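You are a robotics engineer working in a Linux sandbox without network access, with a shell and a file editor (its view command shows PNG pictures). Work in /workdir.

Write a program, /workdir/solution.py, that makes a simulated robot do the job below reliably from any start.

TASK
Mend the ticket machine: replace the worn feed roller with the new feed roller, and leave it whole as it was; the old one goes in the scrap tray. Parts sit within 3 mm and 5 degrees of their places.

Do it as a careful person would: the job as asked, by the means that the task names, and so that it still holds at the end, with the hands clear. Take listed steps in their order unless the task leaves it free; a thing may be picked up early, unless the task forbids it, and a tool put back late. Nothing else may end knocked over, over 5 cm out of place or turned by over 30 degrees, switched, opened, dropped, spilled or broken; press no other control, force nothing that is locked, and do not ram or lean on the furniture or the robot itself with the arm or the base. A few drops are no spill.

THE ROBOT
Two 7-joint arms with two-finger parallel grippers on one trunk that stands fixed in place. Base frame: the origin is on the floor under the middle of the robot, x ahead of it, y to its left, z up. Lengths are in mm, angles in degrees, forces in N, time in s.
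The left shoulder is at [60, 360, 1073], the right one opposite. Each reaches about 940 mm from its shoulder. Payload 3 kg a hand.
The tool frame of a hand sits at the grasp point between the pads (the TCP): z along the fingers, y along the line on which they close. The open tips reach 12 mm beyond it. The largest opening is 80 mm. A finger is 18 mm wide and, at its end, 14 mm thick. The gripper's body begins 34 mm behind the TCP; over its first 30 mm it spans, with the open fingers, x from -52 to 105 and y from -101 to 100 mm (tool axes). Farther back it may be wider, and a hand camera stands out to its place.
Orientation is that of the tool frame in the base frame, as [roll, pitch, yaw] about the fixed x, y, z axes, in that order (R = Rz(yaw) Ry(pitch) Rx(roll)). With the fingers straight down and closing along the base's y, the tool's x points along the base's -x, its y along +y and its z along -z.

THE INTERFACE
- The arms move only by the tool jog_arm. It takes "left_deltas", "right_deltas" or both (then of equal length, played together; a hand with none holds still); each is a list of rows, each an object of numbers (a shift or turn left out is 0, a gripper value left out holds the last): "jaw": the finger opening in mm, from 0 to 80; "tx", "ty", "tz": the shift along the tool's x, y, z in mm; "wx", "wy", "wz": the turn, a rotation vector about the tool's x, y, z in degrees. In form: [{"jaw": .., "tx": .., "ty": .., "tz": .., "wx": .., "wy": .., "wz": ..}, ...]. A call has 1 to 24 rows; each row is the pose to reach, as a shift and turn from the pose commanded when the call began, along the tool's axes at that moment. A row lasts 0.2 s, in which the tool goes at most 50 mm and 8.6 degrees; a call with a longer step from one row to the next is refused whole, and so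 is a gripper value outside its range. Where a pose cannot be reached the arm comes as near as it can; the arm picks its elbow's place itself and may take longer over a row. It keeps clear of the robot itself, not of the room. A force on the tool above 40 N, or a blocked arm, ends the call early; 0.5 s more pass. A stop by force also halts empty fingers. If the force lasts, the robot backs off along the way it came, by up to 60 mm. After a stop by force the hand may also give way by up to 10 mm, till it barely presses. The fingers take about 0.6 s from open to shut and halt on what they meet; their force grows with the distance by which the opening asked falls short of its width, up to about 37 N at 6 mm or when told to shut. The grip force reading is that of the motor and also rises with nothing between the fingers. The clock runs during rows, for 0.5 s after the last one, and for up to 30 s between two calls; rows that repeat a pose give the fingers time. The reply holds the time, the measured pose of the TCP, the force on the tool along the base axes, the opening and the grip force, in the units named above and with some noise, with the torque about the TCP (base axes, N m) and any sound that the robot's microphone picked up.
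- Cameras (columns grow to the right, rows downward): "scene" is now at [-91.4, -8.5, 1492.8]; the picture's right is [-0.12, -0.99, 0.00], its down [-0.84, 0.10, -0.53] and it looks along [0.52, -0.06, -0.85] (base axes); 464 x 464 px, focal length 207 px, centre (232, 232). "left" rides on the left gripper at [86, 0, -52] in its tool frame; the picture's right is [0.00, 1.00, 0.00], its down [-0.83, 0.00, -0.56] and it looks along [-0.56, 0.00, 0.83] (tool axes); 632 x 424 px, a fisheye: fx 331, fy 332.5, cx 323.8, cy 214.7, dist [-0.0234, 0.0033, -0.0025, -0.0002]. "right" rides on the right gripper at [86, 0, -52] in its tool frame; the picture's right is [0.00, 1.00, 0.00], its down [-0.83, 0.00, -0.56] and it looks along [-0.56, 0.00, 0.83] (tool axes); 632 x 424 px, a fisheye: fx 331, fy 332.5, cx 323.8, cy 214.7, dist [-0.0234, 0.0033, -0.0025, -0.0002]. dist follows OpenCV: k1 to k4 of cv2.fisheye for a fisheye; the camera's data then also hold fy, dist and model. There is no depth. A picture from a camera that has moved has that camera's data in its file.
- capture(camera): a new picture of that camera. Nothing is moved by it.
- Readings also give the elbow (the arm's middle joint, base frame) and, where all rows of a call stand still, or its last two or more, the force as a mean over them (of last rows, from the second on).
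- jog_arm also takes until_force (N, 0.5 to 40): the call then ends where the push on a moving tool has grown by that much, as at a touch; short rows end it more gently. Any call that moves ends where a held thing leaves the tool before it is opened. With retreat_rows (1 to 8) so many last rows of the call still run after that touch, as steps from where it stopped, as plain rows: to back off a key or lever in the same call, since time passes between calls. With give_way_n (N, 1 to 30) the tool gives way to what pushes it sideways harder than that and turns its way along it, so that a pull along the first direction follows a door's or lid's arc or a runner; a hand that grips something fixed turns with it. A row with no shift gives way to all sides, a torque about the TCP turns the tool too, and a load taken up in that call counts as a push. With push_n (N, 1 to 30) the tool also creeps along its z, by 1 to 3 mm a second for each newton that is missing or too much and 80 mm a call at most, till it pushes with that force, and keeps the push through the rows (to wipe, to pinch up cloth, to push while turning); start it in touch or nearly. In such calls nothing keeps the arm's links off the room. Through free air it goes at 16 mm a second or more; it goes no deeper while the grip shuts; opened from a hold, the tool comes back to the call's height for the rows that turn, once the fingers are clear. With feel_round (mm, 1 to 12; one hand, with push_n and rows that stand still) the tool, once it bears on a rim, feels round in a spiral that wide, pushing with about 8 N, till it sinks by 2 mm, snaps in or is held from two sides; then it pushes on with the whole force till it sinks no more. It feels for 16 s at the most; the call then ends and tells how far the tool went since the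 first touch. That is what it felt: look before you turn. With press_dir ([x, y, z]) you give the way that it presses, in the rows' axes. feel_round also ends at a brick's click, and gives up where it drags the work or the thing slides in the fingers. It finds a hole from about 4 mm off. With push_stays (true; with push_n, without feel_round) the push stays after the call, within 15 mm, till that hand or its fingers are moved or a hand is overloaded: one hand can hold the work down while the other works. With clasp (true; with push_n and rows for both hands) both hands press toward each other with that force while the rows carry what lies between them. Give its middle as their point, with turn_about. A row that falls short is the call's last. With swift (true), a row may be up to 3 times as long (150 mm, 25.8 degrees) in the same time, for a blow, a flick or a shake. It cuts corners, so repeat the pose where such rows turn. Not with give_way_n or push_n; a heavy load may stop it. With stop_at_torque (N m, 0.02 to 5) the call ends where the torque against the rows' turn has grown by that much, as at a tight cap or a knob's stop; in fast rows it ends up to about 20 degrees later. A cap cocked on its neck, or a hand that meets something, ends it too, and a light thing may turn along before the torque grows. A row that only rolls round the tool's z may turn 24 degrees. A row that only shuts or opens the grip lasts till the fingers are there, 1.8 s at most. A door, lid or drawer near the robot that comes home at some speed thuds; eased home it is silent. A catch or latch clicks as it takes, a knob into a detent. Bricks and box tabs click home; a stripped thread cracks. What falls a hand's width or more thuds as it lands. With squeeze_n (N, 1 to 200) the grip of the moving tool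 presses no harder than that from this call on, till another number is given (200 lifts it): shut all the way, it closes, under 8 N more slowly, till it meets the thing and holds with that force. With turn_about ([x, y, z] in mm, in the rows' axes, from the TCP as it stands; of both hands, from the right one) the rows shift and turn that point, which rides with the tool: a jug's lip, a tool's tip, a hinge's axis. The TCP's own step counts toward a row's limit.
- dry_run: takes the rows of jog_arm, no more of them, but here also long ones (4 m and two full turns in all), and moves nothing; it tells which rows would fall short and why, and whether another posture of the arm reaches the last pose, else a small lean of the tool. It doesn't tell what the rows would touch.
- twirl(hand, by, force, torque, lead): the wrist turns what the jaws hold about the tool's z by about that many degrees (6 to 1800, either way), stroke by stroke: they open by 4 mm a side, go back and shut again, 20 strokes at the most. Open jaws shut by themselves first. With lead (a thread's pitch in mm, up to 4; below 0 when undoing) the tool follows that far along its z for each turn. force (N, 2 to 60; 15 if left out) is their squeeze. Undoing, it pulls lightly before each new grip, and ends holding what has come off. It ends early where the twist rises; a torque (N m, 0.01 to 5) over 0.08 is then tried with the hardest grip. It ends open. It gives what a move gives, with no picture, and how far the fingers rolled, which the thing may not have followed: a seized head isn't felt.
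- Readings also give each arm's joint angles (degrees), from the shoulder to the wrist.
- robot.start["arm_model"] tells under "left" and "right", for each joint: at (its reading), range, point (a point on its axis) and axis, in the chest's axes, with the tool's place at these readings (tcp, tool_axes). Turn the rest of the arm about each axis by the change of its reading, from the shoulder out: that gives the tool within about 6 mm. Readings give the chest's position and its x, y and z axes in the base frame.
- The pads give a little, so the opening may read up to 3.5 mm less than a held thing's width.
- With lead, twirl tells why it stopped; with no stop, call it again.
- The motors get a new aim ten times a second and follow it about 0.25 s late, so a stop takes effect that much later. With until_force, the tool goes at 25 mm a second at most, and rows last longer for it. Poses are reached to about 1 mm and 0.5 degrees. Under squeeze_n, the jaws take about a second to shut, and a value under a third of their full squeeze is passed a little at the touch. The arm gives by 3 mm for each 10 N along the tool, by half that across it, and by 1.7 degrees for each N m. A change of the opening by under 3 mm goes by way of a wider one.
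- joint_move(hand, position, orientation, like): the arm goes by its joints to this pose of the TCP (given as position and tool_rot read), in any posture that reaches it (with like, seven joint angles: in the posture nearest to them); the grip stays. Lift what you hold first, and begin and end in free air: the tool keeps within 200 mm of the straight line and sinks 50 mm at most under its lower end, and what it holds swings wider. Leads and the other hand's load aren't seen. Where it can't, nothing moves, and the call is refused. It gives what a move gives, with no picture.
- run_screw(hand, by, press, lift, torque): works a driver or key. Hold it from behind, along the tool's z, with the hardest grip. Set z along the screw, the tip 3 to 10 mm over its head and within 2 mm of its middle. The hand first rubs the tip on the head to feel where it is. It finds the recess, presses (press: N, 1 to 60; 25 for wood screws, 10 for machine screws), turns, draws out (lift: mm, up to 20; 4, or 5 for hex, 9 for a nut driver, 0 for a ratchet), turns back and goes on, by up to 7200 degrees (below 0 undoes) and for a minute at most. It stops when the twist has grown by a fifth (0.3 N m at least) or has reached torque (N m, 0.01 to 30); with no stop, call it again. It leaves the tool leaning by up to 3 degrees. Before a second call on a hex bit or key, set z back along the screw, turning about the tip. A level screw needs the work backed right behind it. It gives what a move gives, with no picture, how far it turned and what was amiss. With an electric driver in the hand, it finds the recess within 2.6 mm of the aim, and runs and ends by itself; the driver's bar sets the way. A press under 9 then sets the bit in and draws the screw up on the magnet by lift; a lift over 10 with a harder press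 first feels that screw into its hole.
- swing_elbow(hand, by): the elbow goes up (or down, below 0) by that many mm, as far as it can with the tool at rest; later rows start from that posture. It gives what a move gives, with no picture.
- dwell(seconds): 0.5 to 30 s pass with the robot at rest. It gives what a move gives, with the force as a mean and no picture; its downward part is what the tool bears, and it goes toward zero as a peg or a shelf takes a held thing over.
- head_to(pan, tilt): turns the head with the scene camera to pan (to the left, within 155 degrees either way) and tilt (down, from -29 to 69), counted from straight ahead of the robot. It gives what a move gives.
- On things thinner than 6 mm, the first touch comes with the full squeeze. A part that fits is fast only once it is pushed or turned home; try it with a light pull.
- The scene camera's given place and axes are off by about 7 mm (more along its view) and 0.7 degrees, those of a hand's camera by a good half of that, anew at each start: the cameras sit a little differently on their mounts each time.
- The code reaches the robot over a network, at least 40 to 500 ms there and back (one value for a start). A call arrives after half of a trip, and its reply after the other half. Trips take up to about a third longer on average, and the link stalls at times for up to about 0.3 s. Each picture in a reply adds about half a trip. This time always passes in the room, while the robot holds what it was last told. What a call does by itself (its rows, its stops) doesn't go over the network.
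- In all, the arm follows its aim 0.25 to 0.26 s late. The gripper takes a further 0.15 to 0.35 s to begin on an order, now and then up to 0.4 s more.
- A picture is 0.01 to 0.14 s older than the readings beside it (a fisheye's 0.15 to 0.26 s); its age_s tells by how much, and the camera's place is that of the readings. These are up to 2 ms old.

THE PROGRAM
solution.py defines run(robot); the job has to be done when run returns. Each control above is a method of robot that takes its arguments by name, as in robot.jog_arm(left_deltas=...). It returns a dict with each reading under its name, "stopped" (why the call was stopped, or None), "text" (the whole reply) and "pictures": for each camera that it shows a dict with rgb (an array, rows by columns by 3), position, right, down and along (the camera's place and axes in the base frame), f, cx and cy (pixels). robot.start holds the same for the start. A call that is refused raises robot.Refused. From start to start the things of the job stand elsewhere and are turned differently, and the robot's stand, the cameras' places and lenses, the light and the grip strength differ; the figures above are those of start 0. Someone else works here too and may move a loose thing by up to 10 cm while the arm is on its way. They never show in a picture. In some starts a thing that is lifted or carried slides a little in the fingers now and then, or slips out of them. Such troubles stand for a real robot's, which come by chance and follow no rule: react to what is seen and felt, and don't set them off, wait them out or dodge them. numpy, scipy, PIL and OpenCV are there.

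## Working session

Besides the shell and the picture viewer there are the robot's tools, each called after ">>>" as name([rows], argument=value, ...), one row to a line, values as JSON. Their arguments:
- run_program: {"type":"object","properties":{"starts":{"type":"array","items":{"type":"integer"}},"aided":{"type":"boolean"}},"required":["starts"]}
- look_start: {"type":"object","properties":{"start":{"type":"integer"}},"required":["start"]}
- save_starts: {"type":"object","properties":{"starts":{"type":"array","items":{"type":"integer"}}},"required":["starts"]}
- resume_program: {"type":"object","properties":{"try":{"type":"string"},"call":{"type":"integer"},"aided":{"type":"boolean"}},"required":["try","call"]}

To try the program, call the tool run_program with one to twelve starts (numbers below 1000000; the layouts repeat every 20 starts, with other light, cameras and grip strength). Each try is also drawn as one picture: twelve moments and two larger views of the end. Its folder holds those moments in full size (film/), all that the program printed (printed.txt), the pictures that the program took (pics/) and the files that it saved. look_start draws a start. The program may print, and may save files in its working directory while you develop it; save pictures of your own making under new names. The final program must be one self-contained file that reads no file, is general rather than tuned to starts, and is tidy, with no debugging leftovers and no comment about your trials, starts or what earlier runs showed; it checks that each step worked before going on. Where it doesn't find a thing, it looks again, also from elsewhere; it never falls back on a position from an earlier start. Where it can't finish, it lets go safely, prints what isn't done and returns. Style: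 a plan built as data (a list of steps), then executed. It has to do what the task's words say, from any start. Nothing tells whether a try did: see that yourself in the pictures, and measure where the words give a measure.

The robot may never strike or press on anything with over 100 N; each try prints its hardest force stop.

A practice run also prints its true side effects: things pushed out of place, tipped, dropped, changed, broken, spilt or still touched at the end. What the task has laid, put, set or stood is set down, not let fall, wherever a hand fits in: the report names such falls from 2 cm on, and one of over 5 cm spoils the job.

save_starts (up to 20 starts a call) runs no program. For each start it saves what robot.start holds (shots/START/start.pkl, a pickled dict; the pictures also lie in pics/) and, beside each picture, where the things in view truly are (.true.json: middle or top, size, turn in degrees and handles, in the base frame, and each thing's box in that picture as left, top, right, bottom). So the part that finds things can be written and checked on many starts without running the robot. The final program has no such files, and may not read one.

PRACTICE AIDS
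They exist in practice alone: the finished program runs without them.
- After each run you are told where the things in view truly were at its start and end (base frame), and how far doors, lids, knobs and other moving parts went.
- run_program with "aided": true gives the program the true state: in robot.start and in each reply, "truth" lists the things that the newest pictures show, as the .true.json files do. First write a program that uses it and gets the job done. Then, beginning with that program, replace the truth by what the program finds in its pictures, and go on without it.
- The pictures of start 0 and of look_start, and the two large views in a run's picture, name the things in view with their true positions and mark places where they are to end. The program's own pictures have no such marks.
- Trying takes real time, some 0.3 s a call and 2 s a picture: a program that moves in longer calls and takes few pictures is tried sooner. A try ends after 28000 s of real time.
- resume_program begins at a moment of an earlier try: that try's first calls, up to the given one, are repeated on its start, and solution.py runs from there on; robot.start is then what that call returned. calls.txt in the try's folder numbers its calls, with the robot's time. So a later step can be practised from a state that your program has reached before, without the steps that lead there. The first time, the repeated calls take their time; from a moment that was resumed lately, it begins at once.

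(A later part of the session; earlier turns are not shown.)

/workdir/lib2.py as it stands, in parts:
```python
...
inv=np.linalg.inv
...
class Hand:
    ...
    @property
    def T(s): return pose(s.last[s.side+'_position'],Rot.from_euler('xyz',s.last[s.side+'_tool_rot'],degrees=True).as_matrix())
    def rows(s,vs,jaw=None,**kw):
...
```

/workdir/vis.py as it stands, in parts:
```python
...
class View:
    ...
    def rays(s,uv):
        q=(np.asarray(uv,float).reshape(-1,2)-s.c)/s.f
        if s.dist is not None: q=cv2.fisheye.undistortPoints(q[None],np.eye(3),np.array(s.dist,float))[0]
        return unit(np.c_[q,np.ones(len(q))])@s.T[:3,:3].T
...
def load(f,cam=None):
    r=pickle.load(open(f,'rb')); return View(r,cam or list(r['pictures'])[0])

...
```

View /workdir/a.png

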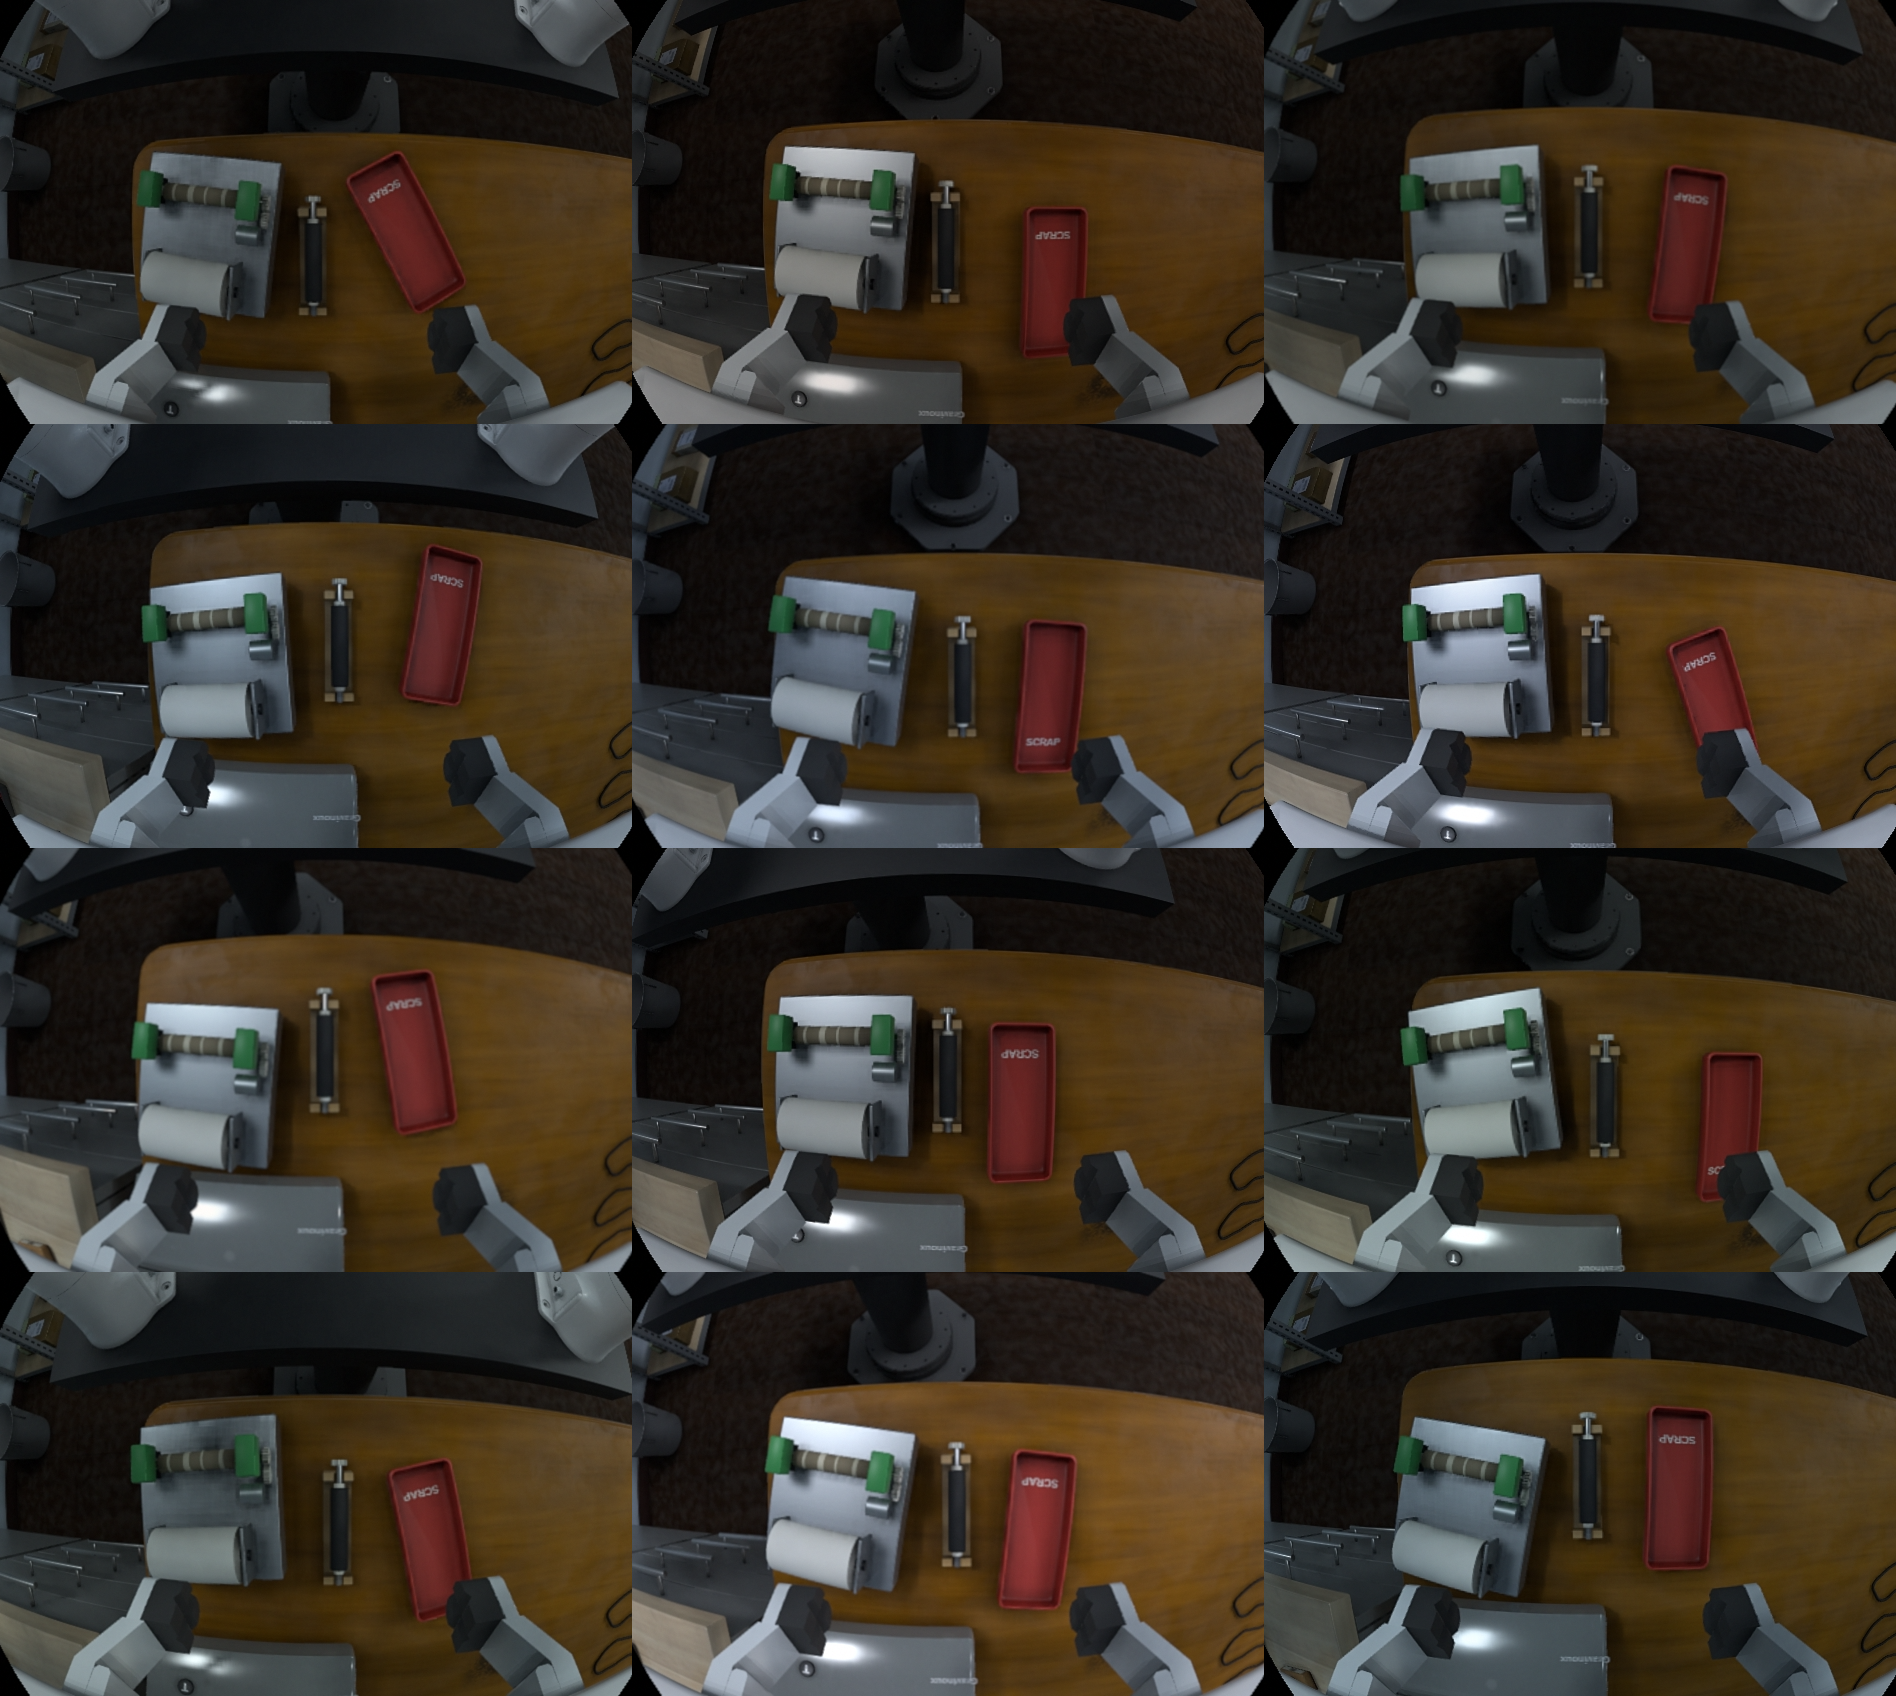

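```bash
cd /workdir; mkdir -p src; cat > src/a_shapes.py <<'E'
"""Mends the ticket machine: clips off, worn roller to the scrap tray, new roller in, clips on.

The left hand does the work. Things are found by their colours in the pictures and measured by
fitting the outlines of their shapes. Lengths are in mm, angles in degrees, poses 4 x 4 matrices.
"""
import itertools
import pickle, os  #DBG

import cv2
import numpy as np
from numpy.linalg import inv, norm
from scipy.ndimage import gaussian_filter1d, map_coordinates
from scipy.spatial.transform import Rotation
np.set_printoptions(precision=2, suppress=True, linewidth=200)  #DBG
def log(*a):  #DBG
    with open('log.txt', 'a') as f: print(*a, file=f)  #DBG


# ---------------------------------------------------------------- poses

def pose(place=(0, 0, 0), axes=np.eye(3)):
    result = np.eye(4)
    result[:3, :3], result[:3, 3] = axes, place
    return result


def shift(x=0, y=0, z=0):
    return pose((x, y, z))


def turn(axis, angle):
    return pose(axes=Rotation.from_euler(axis, angle, degrees=True).as_matrix())


def from_vector(vector):
    """The pose of a shift and a rotation vector."""
    return pose(vector[:3], Rotation.from_rotvec(vector[3:], degrees=True).as_matrix())


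def to_vector(frame):
    return np.r_[frame[:3, 3], Rotation.from_matrix(frame[:3, :3]).as_rotvec(degrees=True)]


def apply(frame, points):
    return np.asarray(points, float) @ frame[:3, :3].T + frame[:3, 3]


def unit(vectors):
    return vectors / np.maximum(norm(vectors, axis=-1, keepdims=True), 1e-9)


def heading(frame):
    """The turn about the vertical, told by where the frame's y points."""
    return np.degrees(np.arctan2(-frame[0, 1], frame[1, 1]))


def wrap(angle):
    return (angle + 180) % 360 - 180


def level(frame, height=None):
    """The upright pose at the frame's place and heading."""
    x, y, z = frame[:3, 3]
    return shift(x, y, z if height is None else height) @ turn('z', heading(frame))


# ---------------------------------------------------------------- solids
# A solid with a "look" has an outline that can be fitted; one without only hides and obstructs.

class Box:
    def __init__(self, low, high, look=None, bevel=0.0):
        self.low, self.high = np.array(low, float), np.array(high, float)
        self.look, self.bevel = look, bevel

    def moved(self, *by):
        return Box(self.low + by, self.high + by, self.look, self.bevel)

    def distance(self, points):
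        out = np.maximum(self.low - points, points - self.high)
        return norm(np.maximum(out, 0), axis=-1) + np.minimum(out.max(-1), 0)

    def skin(self, spacing=5.0):
        axes = [np.linspace(a, b, int((b - a) / spacing) + 2) for a, b in zip(self.low, self.high)]
        points = np.stack(np.meshgrid(*axes), -1).reshape(-1, 3)
        return points[self.distance(points) > -1e-6]

    def hit(self, eye, rays):
        """How far each ray goes till it meets the solid."""
        inset = 0.4 * self.bevel + 0.05
        a, b = (self.low + inset - eye) / rays, (self.high - inset - eye) / rays
        enter, leave = np.minimum(a, b).max(-1), np.maximum(a, b).min(-1)
        return np.where((enter < leave) & (leave > 0), enter, np.inf)

    def outline(self, eye):
        """Points on the outline as seen from the eye, and their outward normals."""
        middle, half = (self.low + self.high) / 2, (self.high - self.low) / 2 - self.bevel
        points, normals = [np.zeros((0, 3))], [np.zeros((0, 3))]
        for k, a, b in itertools.product(range(3), (-1, 1), (-1, 1)):
            i, j = (k + 1) % 3, (k + 2) % 3
            edge, normal = middle.copy(), np.zeros(3)
            edge[[i, j]] += a * half[i], b * half[j]
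            sight = eye - edge
            if (a * sight[i] > 0) == (b * sight[j] > 0) or half[k] < 1.5:
                continue
            normal[[i, j]] = sight[j], -sight[i]
            normal = unit(normal) * np.sign(a * normal[i] + b * normal[j])
            along = np.linspace(-1, 1, int(np.clip(half[k] * 1.2, 4, 24))) * (half[k] - 1)
            points.append(edge + self.bevel * normal + np.outer(along, np.eye(3)[k]))
            normals.append(np.tile(normal, (len(along), 1)))
        return np.vstack(points), np.vstack(normals)


class Cylinder:
    """A cylinder along y."""

    def __init__(self, start, end, radius, look=None, x=0, z=0):
        self.start, self.end, self.radius, self.look = start, end, radius, look
        self.centre = np.array([x, 0, z], float)

    @staticmethod
    def ring(angles):
        return np.c_[np.cos(angles), np.zeros(len(angles)), np.sin(angles)]

    def distance(self, points):
        x, y, z = np.moveaxis(points - self.centre, -1, 0)
        out = np.stack([np.hypot(x, z) - self.radius, np.maximum(self.start - y, y - self.end)], -1)
        return norm(np.maximum(out, 0), axis=-1) + np.minimum(out.max(-1), 0)

    def skin(self, spacing=5.0):
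        ring = self.centre + self.radius * self.ring(np.arange(12) * np.pi / 6)
        count = int((self.end - self.start) / spacing) + 2
        return np.vstack([ring + (0, y, 0) for y in np.linspace(self.start, self.end, count)])

    def hit(self, eye, rays):
        x, y, z = eye - self.centre
        flat = rays[:, 0] ** 2 + rays[:, 2] ** 2
        nearest = -(x * rays[:, 0] + z * rays[:, 2]) / flat
        depth = nearest ** 2 - (x * x + z * z - (self.radius - 0.05) ** 2) / flat
        half = np.sqrt(np.maximum(depth, 0))
        a, b = (self.start + 0.05 - y) / rays[:, 1], (self.end - 0.05 - y) / rays[:, 1]
        enter = np.maximum(nearest - half, np.minimum(a, b))
        leave = np.minimum(nearest + half, np.maximum(a, b))
        return np.where((enter < leave) & (leave > 0), enter, np.inf)

    def outline(self, eye):
        eye, axis = eye - self.centre, np.array([0.0, 1, 0])
        facing = np.arctan2(eye[2], eye[0])
        seen = np.arccos(min(self.radius / np.hypot(eye[0], eye[2]), 1))
        along = np.linspace(self.start + 1.2, self.end - 1.2, int(np.clip((self.end - self.start) / 2, 3, 40)))
        points, normals = [], []
        for angle in (facing - seen, facing + seen):
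            out = self.ring(np.full(len(along), angle))
            points.append(self.radius * out + np.outer(along, axis))
            normals.append(out)
        spread = np.linspace(-0.85, 0.85, 14)
        for y, side in ((self.start, -1), (self.end, 1)):
            end_seen = side * (eye[1] - y) > 0
            out = self.ring(facing + (np.pi + spread * (np.pi - seen) if end_seen else spread * seen))
            rim = self.radius * out + y * axis
            normal = unit(np.cross(np.cross(out, axis), eye - rim))
            points.append(rim)
            normals.append(normal * np.sign(np.sum(normal * (out + side * axis), 1))[:, None])
        return np.vstack(points) + self.centre, np.vstack(normals)


def cast(eye, rays, scene):
    """The distance to, and the solid of, each ray's first hit in a list of (solids, pose)."""
    nearest, struck = np.full(len(rays), np.inf), np.full(len(rays), None)
    for solids, frame in scene:
        local_eye, local_rays = apply(inv(frame), eye), rays @ frame[:3, :3] + 1e-9
        for solid in solids:
            reach = solid.hit(local_eye, local_rays)
            struck[reach < nearest] = solid
            nearest = np.minimum(nearest, reach)
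    return nearest, struck


def clearance(points, scene):
    return min(solid.distance(local).min() for solids, frame in scene
               for local in [apply(inv(frame), points)] for solid in solids)


def skin(solids):
    return np.vstack([solid.skin() for solid in solids])


# ---------------------------------------------------------------- the things
# The machine's origin is the middle of its roller: x runs to its back, y to its gears.
# A roller's gear is at +y. A clip is open toward -z. The tray's origin is under its middle.

AXLE_HEIGHT = 51.0      # of the machine's roller over the desk
DECK, POST_TOP, POST_Y = -11.0, 11.0, 49.5
SEATS = {'gear side': shift(0, POST_Y, 15), 'far side': shift(0, -POST_Y, 15)}
POST = [Box((-12.8, -4.8, DECK), (-3.6, 4.8, 10.8), 'black'), Box((3.6, -4.8, DECK), (12.8, 4.8, 10.8), 'black'),
        Box((-4, -4.8, DECK), (4, 4.8, -3), 'black')]
MACHINE = [Box((-40, -70, DECK - 2.5), (110, 70, DECK), 'steel', 1.2),
           Box((-39.5, -69.5, -AXLE_HEIGHT), (109.5, 69.5, DECK - 2.5)),
           Cylinder(-40, 40, 25, x=82, z=13),                                               # paper roll
           Box((60, 41, DECK), (104, 44, 24)), Box((60, -44, DECK), (104, -41, 24)),        # its cheeks
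           Cylinder(38, 59, 8.5, x=31, z=-3), Cylinder(60, 65, 8, x=15.5, z=-2),            # motor, drive gear
           *(part.moved(0, y, 0) for y in (POST_Y, -POST_Y) for part in POST)]
CLIP_SIZE = np.array([16.4, 8.4, 10.0])
CLIP = [Box(-CLIP_SIZE, CLIP_SIZE, 'green', 1.6)]
SPINDLE = [Cylinder(39, 43.2, 5, 'white'), Cylinder(-43.2, -39, 5, 'white'), Cylinder(-55, 60, 3),
           Cylinder(60, 65, 7.7, 'white')]
ROLLER_RADIUS = 8.4
NEW_ROLLER = [Cylinder(-38.8, 38.8, ROLLER_RADIUS, 'rubber'), *SPINDLE]
WORN_ROLLER = [Cylinder(-38.8, 38.8, 8.0, 'any'), *SPINDLE]
CRADLE_HEIGHT = 19.0    # of the new roller over the desk
CRADLE = [Box((-14, -55, -CRADLE_HEIGHT), (14, 55, -16)),
          *(Box((x, y, -16), (x + 10, y + 8, 4)) for x in (-14, 4) for y in (-53.5, 45.5))]
TRAY_FLOOR = 4.0
TRAY_OUTLINE = [Box((-32.3, -79.3, 2), (32.3, 79.3, 22.5), 'red', 2.0)]
TRAY = [Box((-33, -80, 0), (33, 80, TRAY_FLOOR)),
        *(Box((x, -80, 0), (x + 3, 80, 22)) for x in (-33, 30)),
        *(Box((-33, y, 0), (33, y + 3, 22)) for y in (-80, 77))]

DOWN = turn('y', 180)   # the tool with its fingers down and its camera toward the robot
CAMERA = pose((86.4, 0, -52.3), [[0, -0.827, -0.5622], [1, 0, 0], [0, -0.5622, 0.827]])


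def hand_solids(gap):
    """The gripper in the tool frame: finger tips, finger roots, body, rear block and camera."""
    g = gap / 2
    return [Box((-9, g, -10), (9, g + 14, 12)), Box((-9, -g - 14, -10), (9, -g, 12)),
            Box((-11, g + 3, -34), (11, g + 26, -12)), Box((-11, -g - 26, -34), (11, -g - 3, -12)),
            Box((-22, -101, -90), (22, 101, -34)), Box((-52, -17, -80), (-22, 17, -45))]


CAMERA_BODY = Box((72, -14, -78), (105, 14, -40))
E
cat > src/b_vision.py <<'E'


# ---------------------------------------------------------------- pictures

def ramp(values, low, high):
    return np.clip((values - low) / (high - low), 0, 1)


class View:
    """A picture with its camera. A hand's picture also knows the tool's pose and the fingers' gap."""

    def __init__(self, picture, gap=None, offset=(0, 0, 0), mount=np.eye(4)):
        self.rgb = picture['rgb'].astype(np.float32)
        axes = np.array([picture['right'], picture['down'], picture['along']], float).T
        self.given = pose(np.subtract(picture['position'], offset), Rotation.from_matrix(axes).as_matrix())
        self.focal = np.array([picture['f'], picture.get('fy', picture['f'])])
        self.centre, self.dist = np.array([picture['cx'], picture['cy']]), picture.get('dist')
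        self.mount, self.tool = mount, self.given @ inv(CAMERA)
        self.hand = [] if gap is None else [(hand_solids(gap), self.tool)]
        r, g, b = np.moveaxis(cv2.GaussianBlur(self.rgb, (0, 0), 0.6), -1, 0)
        total = r + g + b + 20
        green = ramp((g - r) / total, 0.05, 0.11) * ramp((g - b) / total, -0.01, 0.03)
        red = ramp((r - 2 * g + b) / total, 0.1, 0.2)
        wood = ramp((g - b) / total, 0.07, 0.14) * ramp((r - g) / total, 0, 0.04) * (1 - red)
        grey = 1 - ramp(np.hypot(r - g, g - b) / total, 0.08, 0.13)
        light = ramp(np.log(total / np.percentile(total, 90)), -0.95, -0.35)
        self.cues = {'green': green, 'red': red, 'wood': wood, 'grey': grey, 'pale': grey * light,
                     'dark': grey * (1 - light), 'tan': grey * light * ramp((r - b) / total, 0, 0.04)}

    @property
    def frame(self):
        return self.given @ self.mount

    @property
    def eye(self):
        return self.frame[:3, 3]

    def project(self, points, mount=None):
        local = apply(inv(self.frame if mount is None else self.given @ mount), points)
        if self.dist is None:
            return local[:, :2] / np.maximum(local[:, 2:], 1e-6) * self.focal + self.centre
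        radius = np.maximum(norm(local[:, :2], axis=1), 1e-9)
        angle = np.arctan2(radius, local[:, 2])
        bent = angle * np.polyval([*self.dist[::-1], 1], angle ** 2)
        return local[:, :2] * (bent / radius)[:, None] * self.focal + self.centre

    def contains(self, pixels, margin=3):
        height, width = self.rgb.shape[:2]
        inside = np.all((pixels > margin) & (pixels < (width - margin, height - margin)), axis=1)
        return inside & (norm(pixels - self.centre, axis=1) < 0.52 * width)

    def sample(self, image, pixels):
        return map_coordinates(image, [pixels[..., 1], pixels[..., 0]], order=1, mode='nearest')

    def hidden(self, points, scene=()):
        """Which points lie out of the picture, or behind the hand or the scene's solids."""
        reach, _ = cast(self.eye, unit(points - self.eye), [*self.hand, *scene])
        return (reach < norm(points - self.eye, axis=1) - 0.5) | ~self.contains(self.project(points))

    def edges(self, pixels, normals, look, reach):
        """How far along each normal an edge of that look lies, and how strong it is."""
        steps = np.arange(-reach - 2, reach + 2.01, 0.5)
        line = pixels[:, None] + steps[:, None] * normals[:, None]
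        across = (normals[:, ::-1] * (-1, 1))[:, None]
        colours = np.stack([np.mean([self.sample(self.rgb[..., c], line + k * across) for k in (-1, 0, 1)], 0)
                            for c in range(3)], -1)
        fall = -2 * gaussian_filter1d(colours, 1.5, axis=1, order=1, mode='nearest')
        slope = norm(fall, axis=-1) if look == 'any' else fall @ LOOKS[look]
        near = slope * np.exp(-0.5 * (steps / (0.9 * reach)) ** 2)
        rows, peak = np.arange(len(pixels)), np.argmax(near[:, 3:-3], axis=1) + 3
        for _ in range(2):
            peak += np.argmax([slope[rows, peak + k] for k in (-1, 0, 1)], axis=0) - 1
        a, b, c = (slope[rows, peak + k] for k in (-1, 0, 1))
        found = steps[peak] + 0.25 * np.clip((a - c) / np.minimum(a - 2 * b + c, -1e-6), -1, 1)
        return found, np.where((b >= a) & (b >= c), b, 0)


# The mix of red, green and blue that falls off from a solid to what lies around it.
LOOKS = {'green': (-0.8, 1, -0.2), 'red': (0.6, -1.2, 0.6), 'steel': (-1, 0, 1), 'white': (0, 0, 1),
         'black': (-0.33, -0.33, -0.33), 'rubber': (-0.8, -0.2, 0)}


# ---------------------------------------------------------------- finding things
# A pattern lists (cue, weight, height, rectangles); a rectangle is (x0, x1, y0, y1) in the thing's frame.

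def mirrored(x0, x1, y0, y1):
    return [(x0, x1, y0, y1), (-x1, -x0, y0, y1)]


def machine_pattern(seats):
    pattern = [('pale', 0.3, DECK, [(-38, -16, -68, 68), (16, 50, -68, 34)]),
               ('pale', -0.3, DECK, [(-54, -44, -68, 68), (-38, 50, 74, 84), (-38, 50, -84, -74)]),
               ('pale', 0.1, 36, [(68, 96, -38, 38)])]
    for name, seat in SEATS.items():
        y = seat[1, 3]
        pattern.append(('green', 0.3, 20, [(-15, 15, y - 7, y + 7)]) if name in seats
                       else ('dark', 0.3, 3, [(-12, 12, y - 4, y + 4)]))
    return pattern


def roller_pattern(cue):
    return [(cue, 0.7, 0, [(-6, 6, -36, 36)]), (cue, -0.7, 0, mirrored(10, 15, -36, 36)),
            ('pale', 0.15, 0, [(-6, 6, 60, 65)]), ('pale', 0.15, 0, [(-4, 4, 39, 44), (-4, 4, -44, -39)]),
            (cue, -0.3, 0, mirrored(5, 9, 45, 58) + mirrored(5, 9, -58, -45))]


TRAY_PATTERN = [('red', 1, 18, [(-30, 30, -77, 77)]),
                ('red', -1, 18, mirrored(38, 46, -77, 77) + [(-30, 30, 85, 93), (-30, 30, -93, -85)])]
CLIP_PATTERN = [('green', 1, 0, [(-15, 15, -7, 7)]),
                ('green', -0.5, 0, mirrored(24, 30, -10, 10) + [(-15, 15, 18, 24), (-15, 15, -24, -18)])]


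def plan_grid(centre, radius, height, cell):
    steps = np.arange(-radius, radius + cell / 2, cell)
    x, y = np.meshgrid(centre[0] + steps, centre[1] + steps, indexing='ij')
    return np.stack([x, y, np.full_like(x, height)], -1)


def flatten(view, cue, grid, scene=()):
    """A cue as it would lie on a grid of points; nothing where they can't be seen."""
    points = grid.reshape(-1, 3)
    values = view.sample(view.cues[cue], view.project(points)) * ~view.hidden(points, scene)
    return values.reshape(grid.shape[:2]).astype(np.float32)


def search(view, pattern, centre, radius, yaws, scene=(), cell=2.0):
    """The best score of a pattern, and its pose, on the level of the centre and within a radius."""
    extent = int(max(np.hypot(max(map(abs, r[:2])), max(map(abs, r[2:])))
                     for *_, rectangles in pattern for r in rectangles) / cell) + 1
    grids = [plan_grid(centre, radius + extent * cell, centre[2] + height, cell) for _, _, height, _ in pattern]
    maps = [flatten(view, cue, grid, scene) for (cue, *_), grid in zip(pattern, grids)]
    offsets = plan_grid((0, 0), extent * cell, 0, cell)
    best = (-np.inf, None)
    for yaw in yaws:
        x, y, _ = np.moveaxis(apply(turn('z', -yaw), offsets), -1, 0)
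        score = 0
        for (_, weight, _, rectangles), image in zip(pattern, maps):
            mask = sum(ramp(np.minimum(x - x0, x1 - x), -cell / 2, cell / 2)
                       * ramp(np.minimum(y - y0, y1 - y), -cell / 2, cell / 2) for x0, x1, y0, y1 in rectangles)
            score = score + weight * cv2.matchTemplate(image, np.float32(mask / mask.sum()), cv2.TM_CCORR)
        i, j = np.unravel_index(np.argmax(score), score.shape)
        if score[i, j] > best[0]:
            best = (score[i, j], shift(*grids[0][i + extent, j + extent, :2], centre[2]) @ turn('z', yaw))
    return best


def match_outline(view, solids, frame, others, reach):
    """The outline's points that should show, with the edge found near each: its place, normal and strength."""
    scene, eye, matches = [(solids, frame), *others, *view.hand], view.eye, []
    for solid in solids:
        if solid.look is None:
            continue
        points, normals = solid.outline(apply(inv(frame), eye))
        world, outward = apply(frame, points), normals @ frame[:3, :3].T
        pixels, distance = view.project(world), norm(world - eye, axis=1)
        shown = view.contains(pixels, reach) & (cast(eye, unit(world - 0.9 * outward - eye), scene)[1] == solid)
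        for step in (0.3, 1.2):
            behind, what = cast(eye, unit(world + step * outward - eye), scene)
            shown &= (behind > distance - 2) & np.array([getattr(s, 'look', None) != solid.look for s in what], bool)
        if shown.any():
            across = unit(view.project(world + 0.1 * outward) - pixels)[shown]
            found, strength = view.edges(pixels[shown], across, solid.look, reach)
            trust = (strength > 2) * (0.3 if solid.look == 'steel' else 1.0)
            matches.append(np.c_[points[shown], pixels[shown] + found[:, None] * across, across, trust])
    return np.vstack(matches) if matches else np.zeros((0, 8))


def fit(views, solids, guess, spread, others=(), reaches=(8, 4, 2, 2), calibrate=False):
    """Fits a thing's outline to the views, from a guess with the given spread along and about its axes.

    Returns its pose and the share of its outline that lies on edges. With calibrate, the hand camera's
    place on its mount is fitted too, and left in the views.
    """
    spread = np.r_[spread, np.array([4, 4, 4, 0.5, 0.5, 0.5]) * calibrate]
    free, mount = np.flatnonzero(spread), views[0].mount
    state, share = np.zeros(12), 0.0

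    def misses(values):
        frame, moved = guess @ from_vector(values[:6]), mount @ from_vector(values[6:])
        return np.concatenate([np.sum((view.project(apply(frame, m[:, :3]), moved) - m[:, 3:5]) * m[:, 5:7], 1)
                               for view, m in zip(views, matches)])

    for reach in reaches:
        matches = [match_outline(view, solids, guess @ from_vector(state[:6]), others, reach) for view in views]
        trust = np.concatenate([m[:, 7] for m in matches])
        if np.count_nonzero(trust) < 12:
            return guess, 0.0
        miss = misses(state)
        slopes = np.stack([(misses(state + 1e-3 * np.eye(12)[k]) - miss) / 1e-3 for k in free], 1)
        stiffness, step = 1 / spread[free] ** 2, np.zeros(len(free))
        for scale in np.geomspace(reach, max(reach / 5, 0.5), 10):
            weights = trust / (1 + ((miss + slopes @ step) / scale) ** 2)
            step = -np.linalg.solve(slopes.T @ (slopes * weights[:, None]) + np.diag(stiffness),
                                    slopes.T @ (weights * miss) + stiffness * state[free])
        state[free] += step
        share = np.mean((trust > 0) & (np.abs(miss + slopes @ step) < 1.3))
        for view in views:
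            view.mount = mount @ from_vector(state[6:])
    return guess @ from_vector(state[:6]), share
E
cat > dev.py <<'E'
import json,glob,sys,time
exec(open('/workdir/src/a_shapes.py').read()+open('/workdir/src/b_vision.py').read())
def ld(f,mount=np.eye(4)):
    r=pickle.load(open(f,'rb')); p=r['pictures']['left']
    v=View(p,r['left_finger_gap'],r.get('offset',(0,0,0)),r.get('mount',mount)); v.r=r; return v
def truth(r,name): return [t for t in r['truth'] if name in t['name']]
def draw(v,scene,sc=2,box=None):
    im=(255*(v.rgb[:,:,::-1]/255.)**0.6).astype(np.uint8); im=cv2.resize(im,None,fx=sc,fy=sc,interpolation=cv2.INTER_CUBIC)
    for k,(solids,T) in enumerate(scene):
        m=match_outline(v,solids,T,scene[:k]+scene[k+1:],2)
        for u,w,t in zip(v.project(apply(T,m[:,:3])),m[:,3:5],m[:,7]):
            cv2.circle(im,tuple(np.round(((u+.5)*sc-.5)*16).astype(int)),18,(0,255,255) if t>0 and norm(u-w)<1.3 else (0,0,255),-1,cv2.LINE_AA,4)
    if box: im=im[box[1]*sc:box[3]*sc,box[0]*sc:box[2]*sc]
    return im
def grid(ims,cols,out='a.png'):
    while len(ims)%cols: ims.append(ims[0]*0)
    cv2.imwrite(out,np.vstack([np.hstack(ims[i:i+cols]) for i in range(0,len(ims),cols)]))
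def ph(T): return np.r_[T[:3,3],heading(T)].round(1)
E
cat > t6.py <<'E'
from dev import *
for i in range(20):
    r=pickle.load(open(f'shots/{i}/start.pkl','rb')); v=View(r['pictures']['scene']); t0=time.time()
    T={t['name']:t for t in json.load(open(f'shots/{i}/pics/000_scene.true.json'))['things']}
    t=T['ticket machine']; M=pose(t['centre'][:2]+[831])@turn('z',t['yaw']+90)@shift(-35)
    s,P=search(v,machine_pattern(SEATS),(480,0,831),400,range(-30,31,10),cell=4)
    print(i,round(s,2),ph(inv(M)@P),round(time.time()-t0,1))
for i in [0,1,2,3,5,8,9,12,16,17,18,19]:
    V=[ld(f'runs/008_start{i}/w{k}.pkl') for k in range(5)]; r=V[0].r; t0=time.time()
    t=truth(r,'ticket machine')[0]; M=pose(t['centre'][:2]+[831])@turn('z',t['yaw']+90)@shift(-35)
    s,P=search(V[0],machine_pattern(SEATS),M[:3,3]+[30,-20,0],100,range(-30,31,4))
    full=MACHINE+[CLIP[0].moved(*s_[:3,3]) for s_ in SEATS.values()]
    F,q=fit(V[:4],full,P,(8,8,8,0,0,5),[(WORN_ROLLER,P)],(14,8,4,2,2),True)
    off=np.mean([v.tool[:3,3]-v.r['left_position'] for v in V],0); V[4].mount=V[0].mount
    print(i,round(s,2),ph(inv(M)@P),'fit',round(q,2),ph(F)-np.r_[off,0]-ph(M),to_vector(V[0].mount),'off',off,round(time.time()-t0,1))
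    s0,P0=search(V[0],machine_pattern([]),M[:3,3]+[30,-20,0],100,range(-30,31,4))
    s1,P1=search(V[0],roller_pattern('dark'),M[:3,3]+[30,100,-32],200,range(0,360,5))
    N,q1=fit([V[0],V[1]],NEW_ROLLER,P1,(5,5,3,2,0,3),[(full,F),(CRADLE,P1)])
    s2,P2=search(V[4],TRAY_PATTERN,M[:3,3]+[30,200,-51],200,range(-90,90,5))
    Tr,q2=fit([V[0],V[4]],TRAY_OUTLINE,P2,(5,5,0,0,0,4))
    s3,P3=search(V[0],roller_pattern('tan'),M[:3,3]+[30,100,0],200,range(0,360,5))
    tt=truth(r,'scrap tray')[0]
    print('    bare',round(s0,2),ph(inv(M)@P0),'new',round(s1,2),round(q1,2),ph(N@shift(0,5))-np.r_[off+truth(r,'new feed')[0]['centre'],90],'tray',round(s2,2),round(q2,2),ph(Tr)[:2]-off[:2]-tt['centre'][:2],round(wrap(2*(heading(Tr)-tt['yaw']))/2,1),'worn',round(s3,2),ph(inv(M)@P3),round(time.time()-t0,1))
    pickle.dump((V[0].mount,F,N,Tr),open(f'runs/008_start{i}/fit.pk','wb'))
E
python3 t6.py
```

```text
0 0.76 [-6.9 -3.1  0.  -3. ] 0.2
1 0.74 [9.5 4.8 0.  5. ] 0.2
2 0.8 [-14.6   8.6   0.   -3. ] 0.2
3 0.79 [-13.8   4.4   0.   -4. ] 0.2
4 0.77 [ 2.5 14.9  0.   2. ] 0.2
5 0.77 [-0.5  6.5  0.  -1. ] 0.2
6 0.82 [-7.9 -3.5  0.   2. ] 0.2
7 0.8 [-2.9 -3.   0.   3. ] 0.2
8 0.8 [ 1.1  2.4  0.  -4. ] 0.2
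9 0.8 [-10.3  13.1   0.    5. ] 0.2
10 0.8 [-10.2   4.4   0.    2. ] 0.2
11 0.78 [-0.9 11.1  0.  -2. ] 0.2
12 0.78 [ 8.1 -1.9  0.   2. ] 0.2
13 0.76 [-13.    2.8   0.   -1. ] 0.2
14 0.68 [-9.3  7.7  0.  -3. ] 0.2
15 0.76 [-16.    9.6   0.    5. ] 0.2
16 0.74 [14.5 -2.5  0.   3. ] 0.2
17 0.78 [-7.6 12.5  0.  -2. ] 0.3
18 0.77 [-14.2   8.6   0.    0. ] 0.2
19 0.79 [-4.9  4.8  0.   2. ] 0.2
0 0.98 [ 0.2 -2.   0.   1. ] fit 0.93 [ 0.41 -0.01  0.15  0.  ] [ 2.77 -0.51 -4.88 -0.02  0.13 -0.13] off [-0.71  0.01  0.55] 2.5
    bare 0.75 [-70.2  -2.6   0.    9. ] new 0.81 0.99 [-0.69 -0.11  0.05  0.3 ] tray 0.97 0.69 [-0.99 -0.51] 0.9 worn 0.63 [-2.2  1.7  0.   2. ] 8.4
1 0.99 [-5.8 -2.5  0.  -1. ] fit 0.93 [-0.56 -0.29 -0.03  0.1 ] [ 1.86  3.31 -2.85 -0.02  0.09 -0.58] off [-0.34 -0.31  0.53] 2.8
    bare 0.65 [ 3.1 10.3  0.  -1. ] new 0.81 1.0 [-0.76 -0.19  0.47  0.3 ] tray 0.98 0.73 [-1.36  0.81] 1.0 worn 0.75 [-2.  -0.2  0.  -0. ] 8.3
2 0.99 [-2.1 -1.9  0.  -1. ] fit 0.92 [-0.1  -0.12  0.06  0.2 ] [ 4.38  1.46 -2.34 -0.13  0.11 -0.24] off [0.3  0.62 0.44] 2.9
    bare 0.68 [-67.1 -56.6   0.   27. ] new 0.91 0.98 [-0.9   0.18 -0.44  0.2 ] tray 0.97 0.55 [-2.1   1.08] 0.4 worn 0.7 [-1.6  8.1  0.   2. ] 8.5
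3 0.97 [4.1 1.7 0.  2. ] fit 0.94 [ 0.06 -0.47 -0.49  0.4 ] [-2.09 -1.92 -0.09  0.4   0.12 -0.14] off [-0.06  0.67  0.49] 2.7
    bare 0.7 [-72.1 -27.    0.   26. ] new 0.85 0.97 [-1.14  0.23  0.01  0.6 ] tray 0.97 0.65 [-1.24  0.43] 0.0 worn 0.48 [-1.6  6.1  0.   1. ] 8.6
5 0.98 [ 3.6  2.6  0.  -1. ] fit 0.92 [-0.   -0.67 -0.06  0.5 ] [-2.89 -2.01 -2.42  0.33  0.6   0.06] off [-0.1   0.37  0.36] 2.6
    bare 0.76 [-53.9 -43.    0.   27. ] new 0.79 0.99 [-0.8  -0.17  0.64  0.  ] tray 0.98 0.81 [-1.7   0.63] 0.4 worn 0.41 [-0.9  5.9  0.  -1. ] 8.0
8 0.94 [-0.1 -2.   0.  -2. ] fit 0.94 [ 0.16  0.14  0.33 -0.2 ] [ 1.12  0.64 -3.47  0.43  0.26 -0.16] off [ 0.04 -0.44  0.47] 2.5
    bare 0.78 [-69.5 -19.2   0.   14. ] new 0.75 0.93 [-0.14  0.14  0.63  0.2 ] tray 0.98 0.71 [-0.74  0.94] 0.2 worn 0.57 [-41.8   4.9   0.   -9. ] 8.0
9 0.97 [ 2.5 -5.8  0.  -1. ] fit 0.89 [ 0.51  0.03 -0.41  0.4 ] [ 0.93 -2.34  3.19  0.09  0.84 -0.22] off [-0.51  0.37  0.51] 2.5
    bare 0.65 [ 2.9 12.3  0.  -1. ] new 0.83 0.91 [-0.89  0.23  0.29  0.4 ] tray 0.96 0.77 [-0.59  1.03] -0.2 worn 0.61 [-0.5  6.   0.  -0. ] 8.3
12 0.98 [-5.9 -2.2  0.  -0. ] fit 0.93 [-0.38  0.26  0.3   0.3 ] [-1.46  1.59  2.62 -0.34  0.58 -0.49] off [-0.32 -0.56  0.6 ] 2.6
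    bare 0.69 [-68.4 -48.4   0.   28. ] new 0.65 0.97 [-0.58  0.06  0.5   0.4 ] tray 0.96 0.69 [-0.68  0.66] 0.4 worn 0.65 [-2.1  1.9  0.   2. ] 9.0
16 0.97 [-3.7  2.5  0.  -1. ] fit 0.89 [ 0.19 -0.29  1.6   0.5 ] [-4.82  1.26  1.17 -0.35  0.28 -0.21] off [-0.09  0.69  0.4 ] 2.7
    bare 0.74 [-70.2 -13.5   0.   11. ] new 0.79 1.0 [-0.31  0.11  1.    0.2 ] tray 0.97 0.69 [-1.01  1.21] 0.0 worn 0.68 [-1.3  6.2  0.  -2. ] 8.5
17 0.98 [-4.1 -3.9  0.   0. ] fit 0.92 [ 0.38 -0.48  0.27  0.8 ] [-0.68  3.09  8.22  0.05  0.44  0.11] off [0.12 0.48 0.33] 2.4
    bare 0.75 [-59. -28.   0.  20.] new 0.83 0.99 [-0.32 -0.38 -0.03  0.2 ] tray 0.97 0.75 [-0.12  0.32] 0.8 worn 0.54 [-1.8  6.1  0.   3. ] 8.1
18 0.97 [-1.3 -4.3  0.   0. ] fit 0.94 [-0.09 -0.25  0.16  0.6 ] [ 1.27 -1.17  4.83 -0.51  0.37 -0.05] off [0.39 0.15 0.44] 2.5
    bare 0.75 [-60.7 -47.3   0.   32. ] new 0.82 1.0 [-0.99 -0.05  0.26  0.5 ] tray 0.97 0.62 [-0.29  0.25] -0.1 worn 0.68 [-1.   5.9  0.  -0. ] 8.2
19 0.99 [ 0.8 -3.9  0.   2. ] fit 0.91 [-0.85  0.21 -0.17  0.8 ] [1.84 0.47 6.58 0.4  0.35 0.17] off [-0.55  0.19  0.57] 2.6
    bare 0.64 [  50.4 -112.     0.    42. ] new 0.83 0.93 [-1.25  0.11  0.33  0.3 ] tray 0.95 0.52 [-0.95  0.31] 0.1 worn 0.45 [-3.2  5.5  0.   2. ] 8.6
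```

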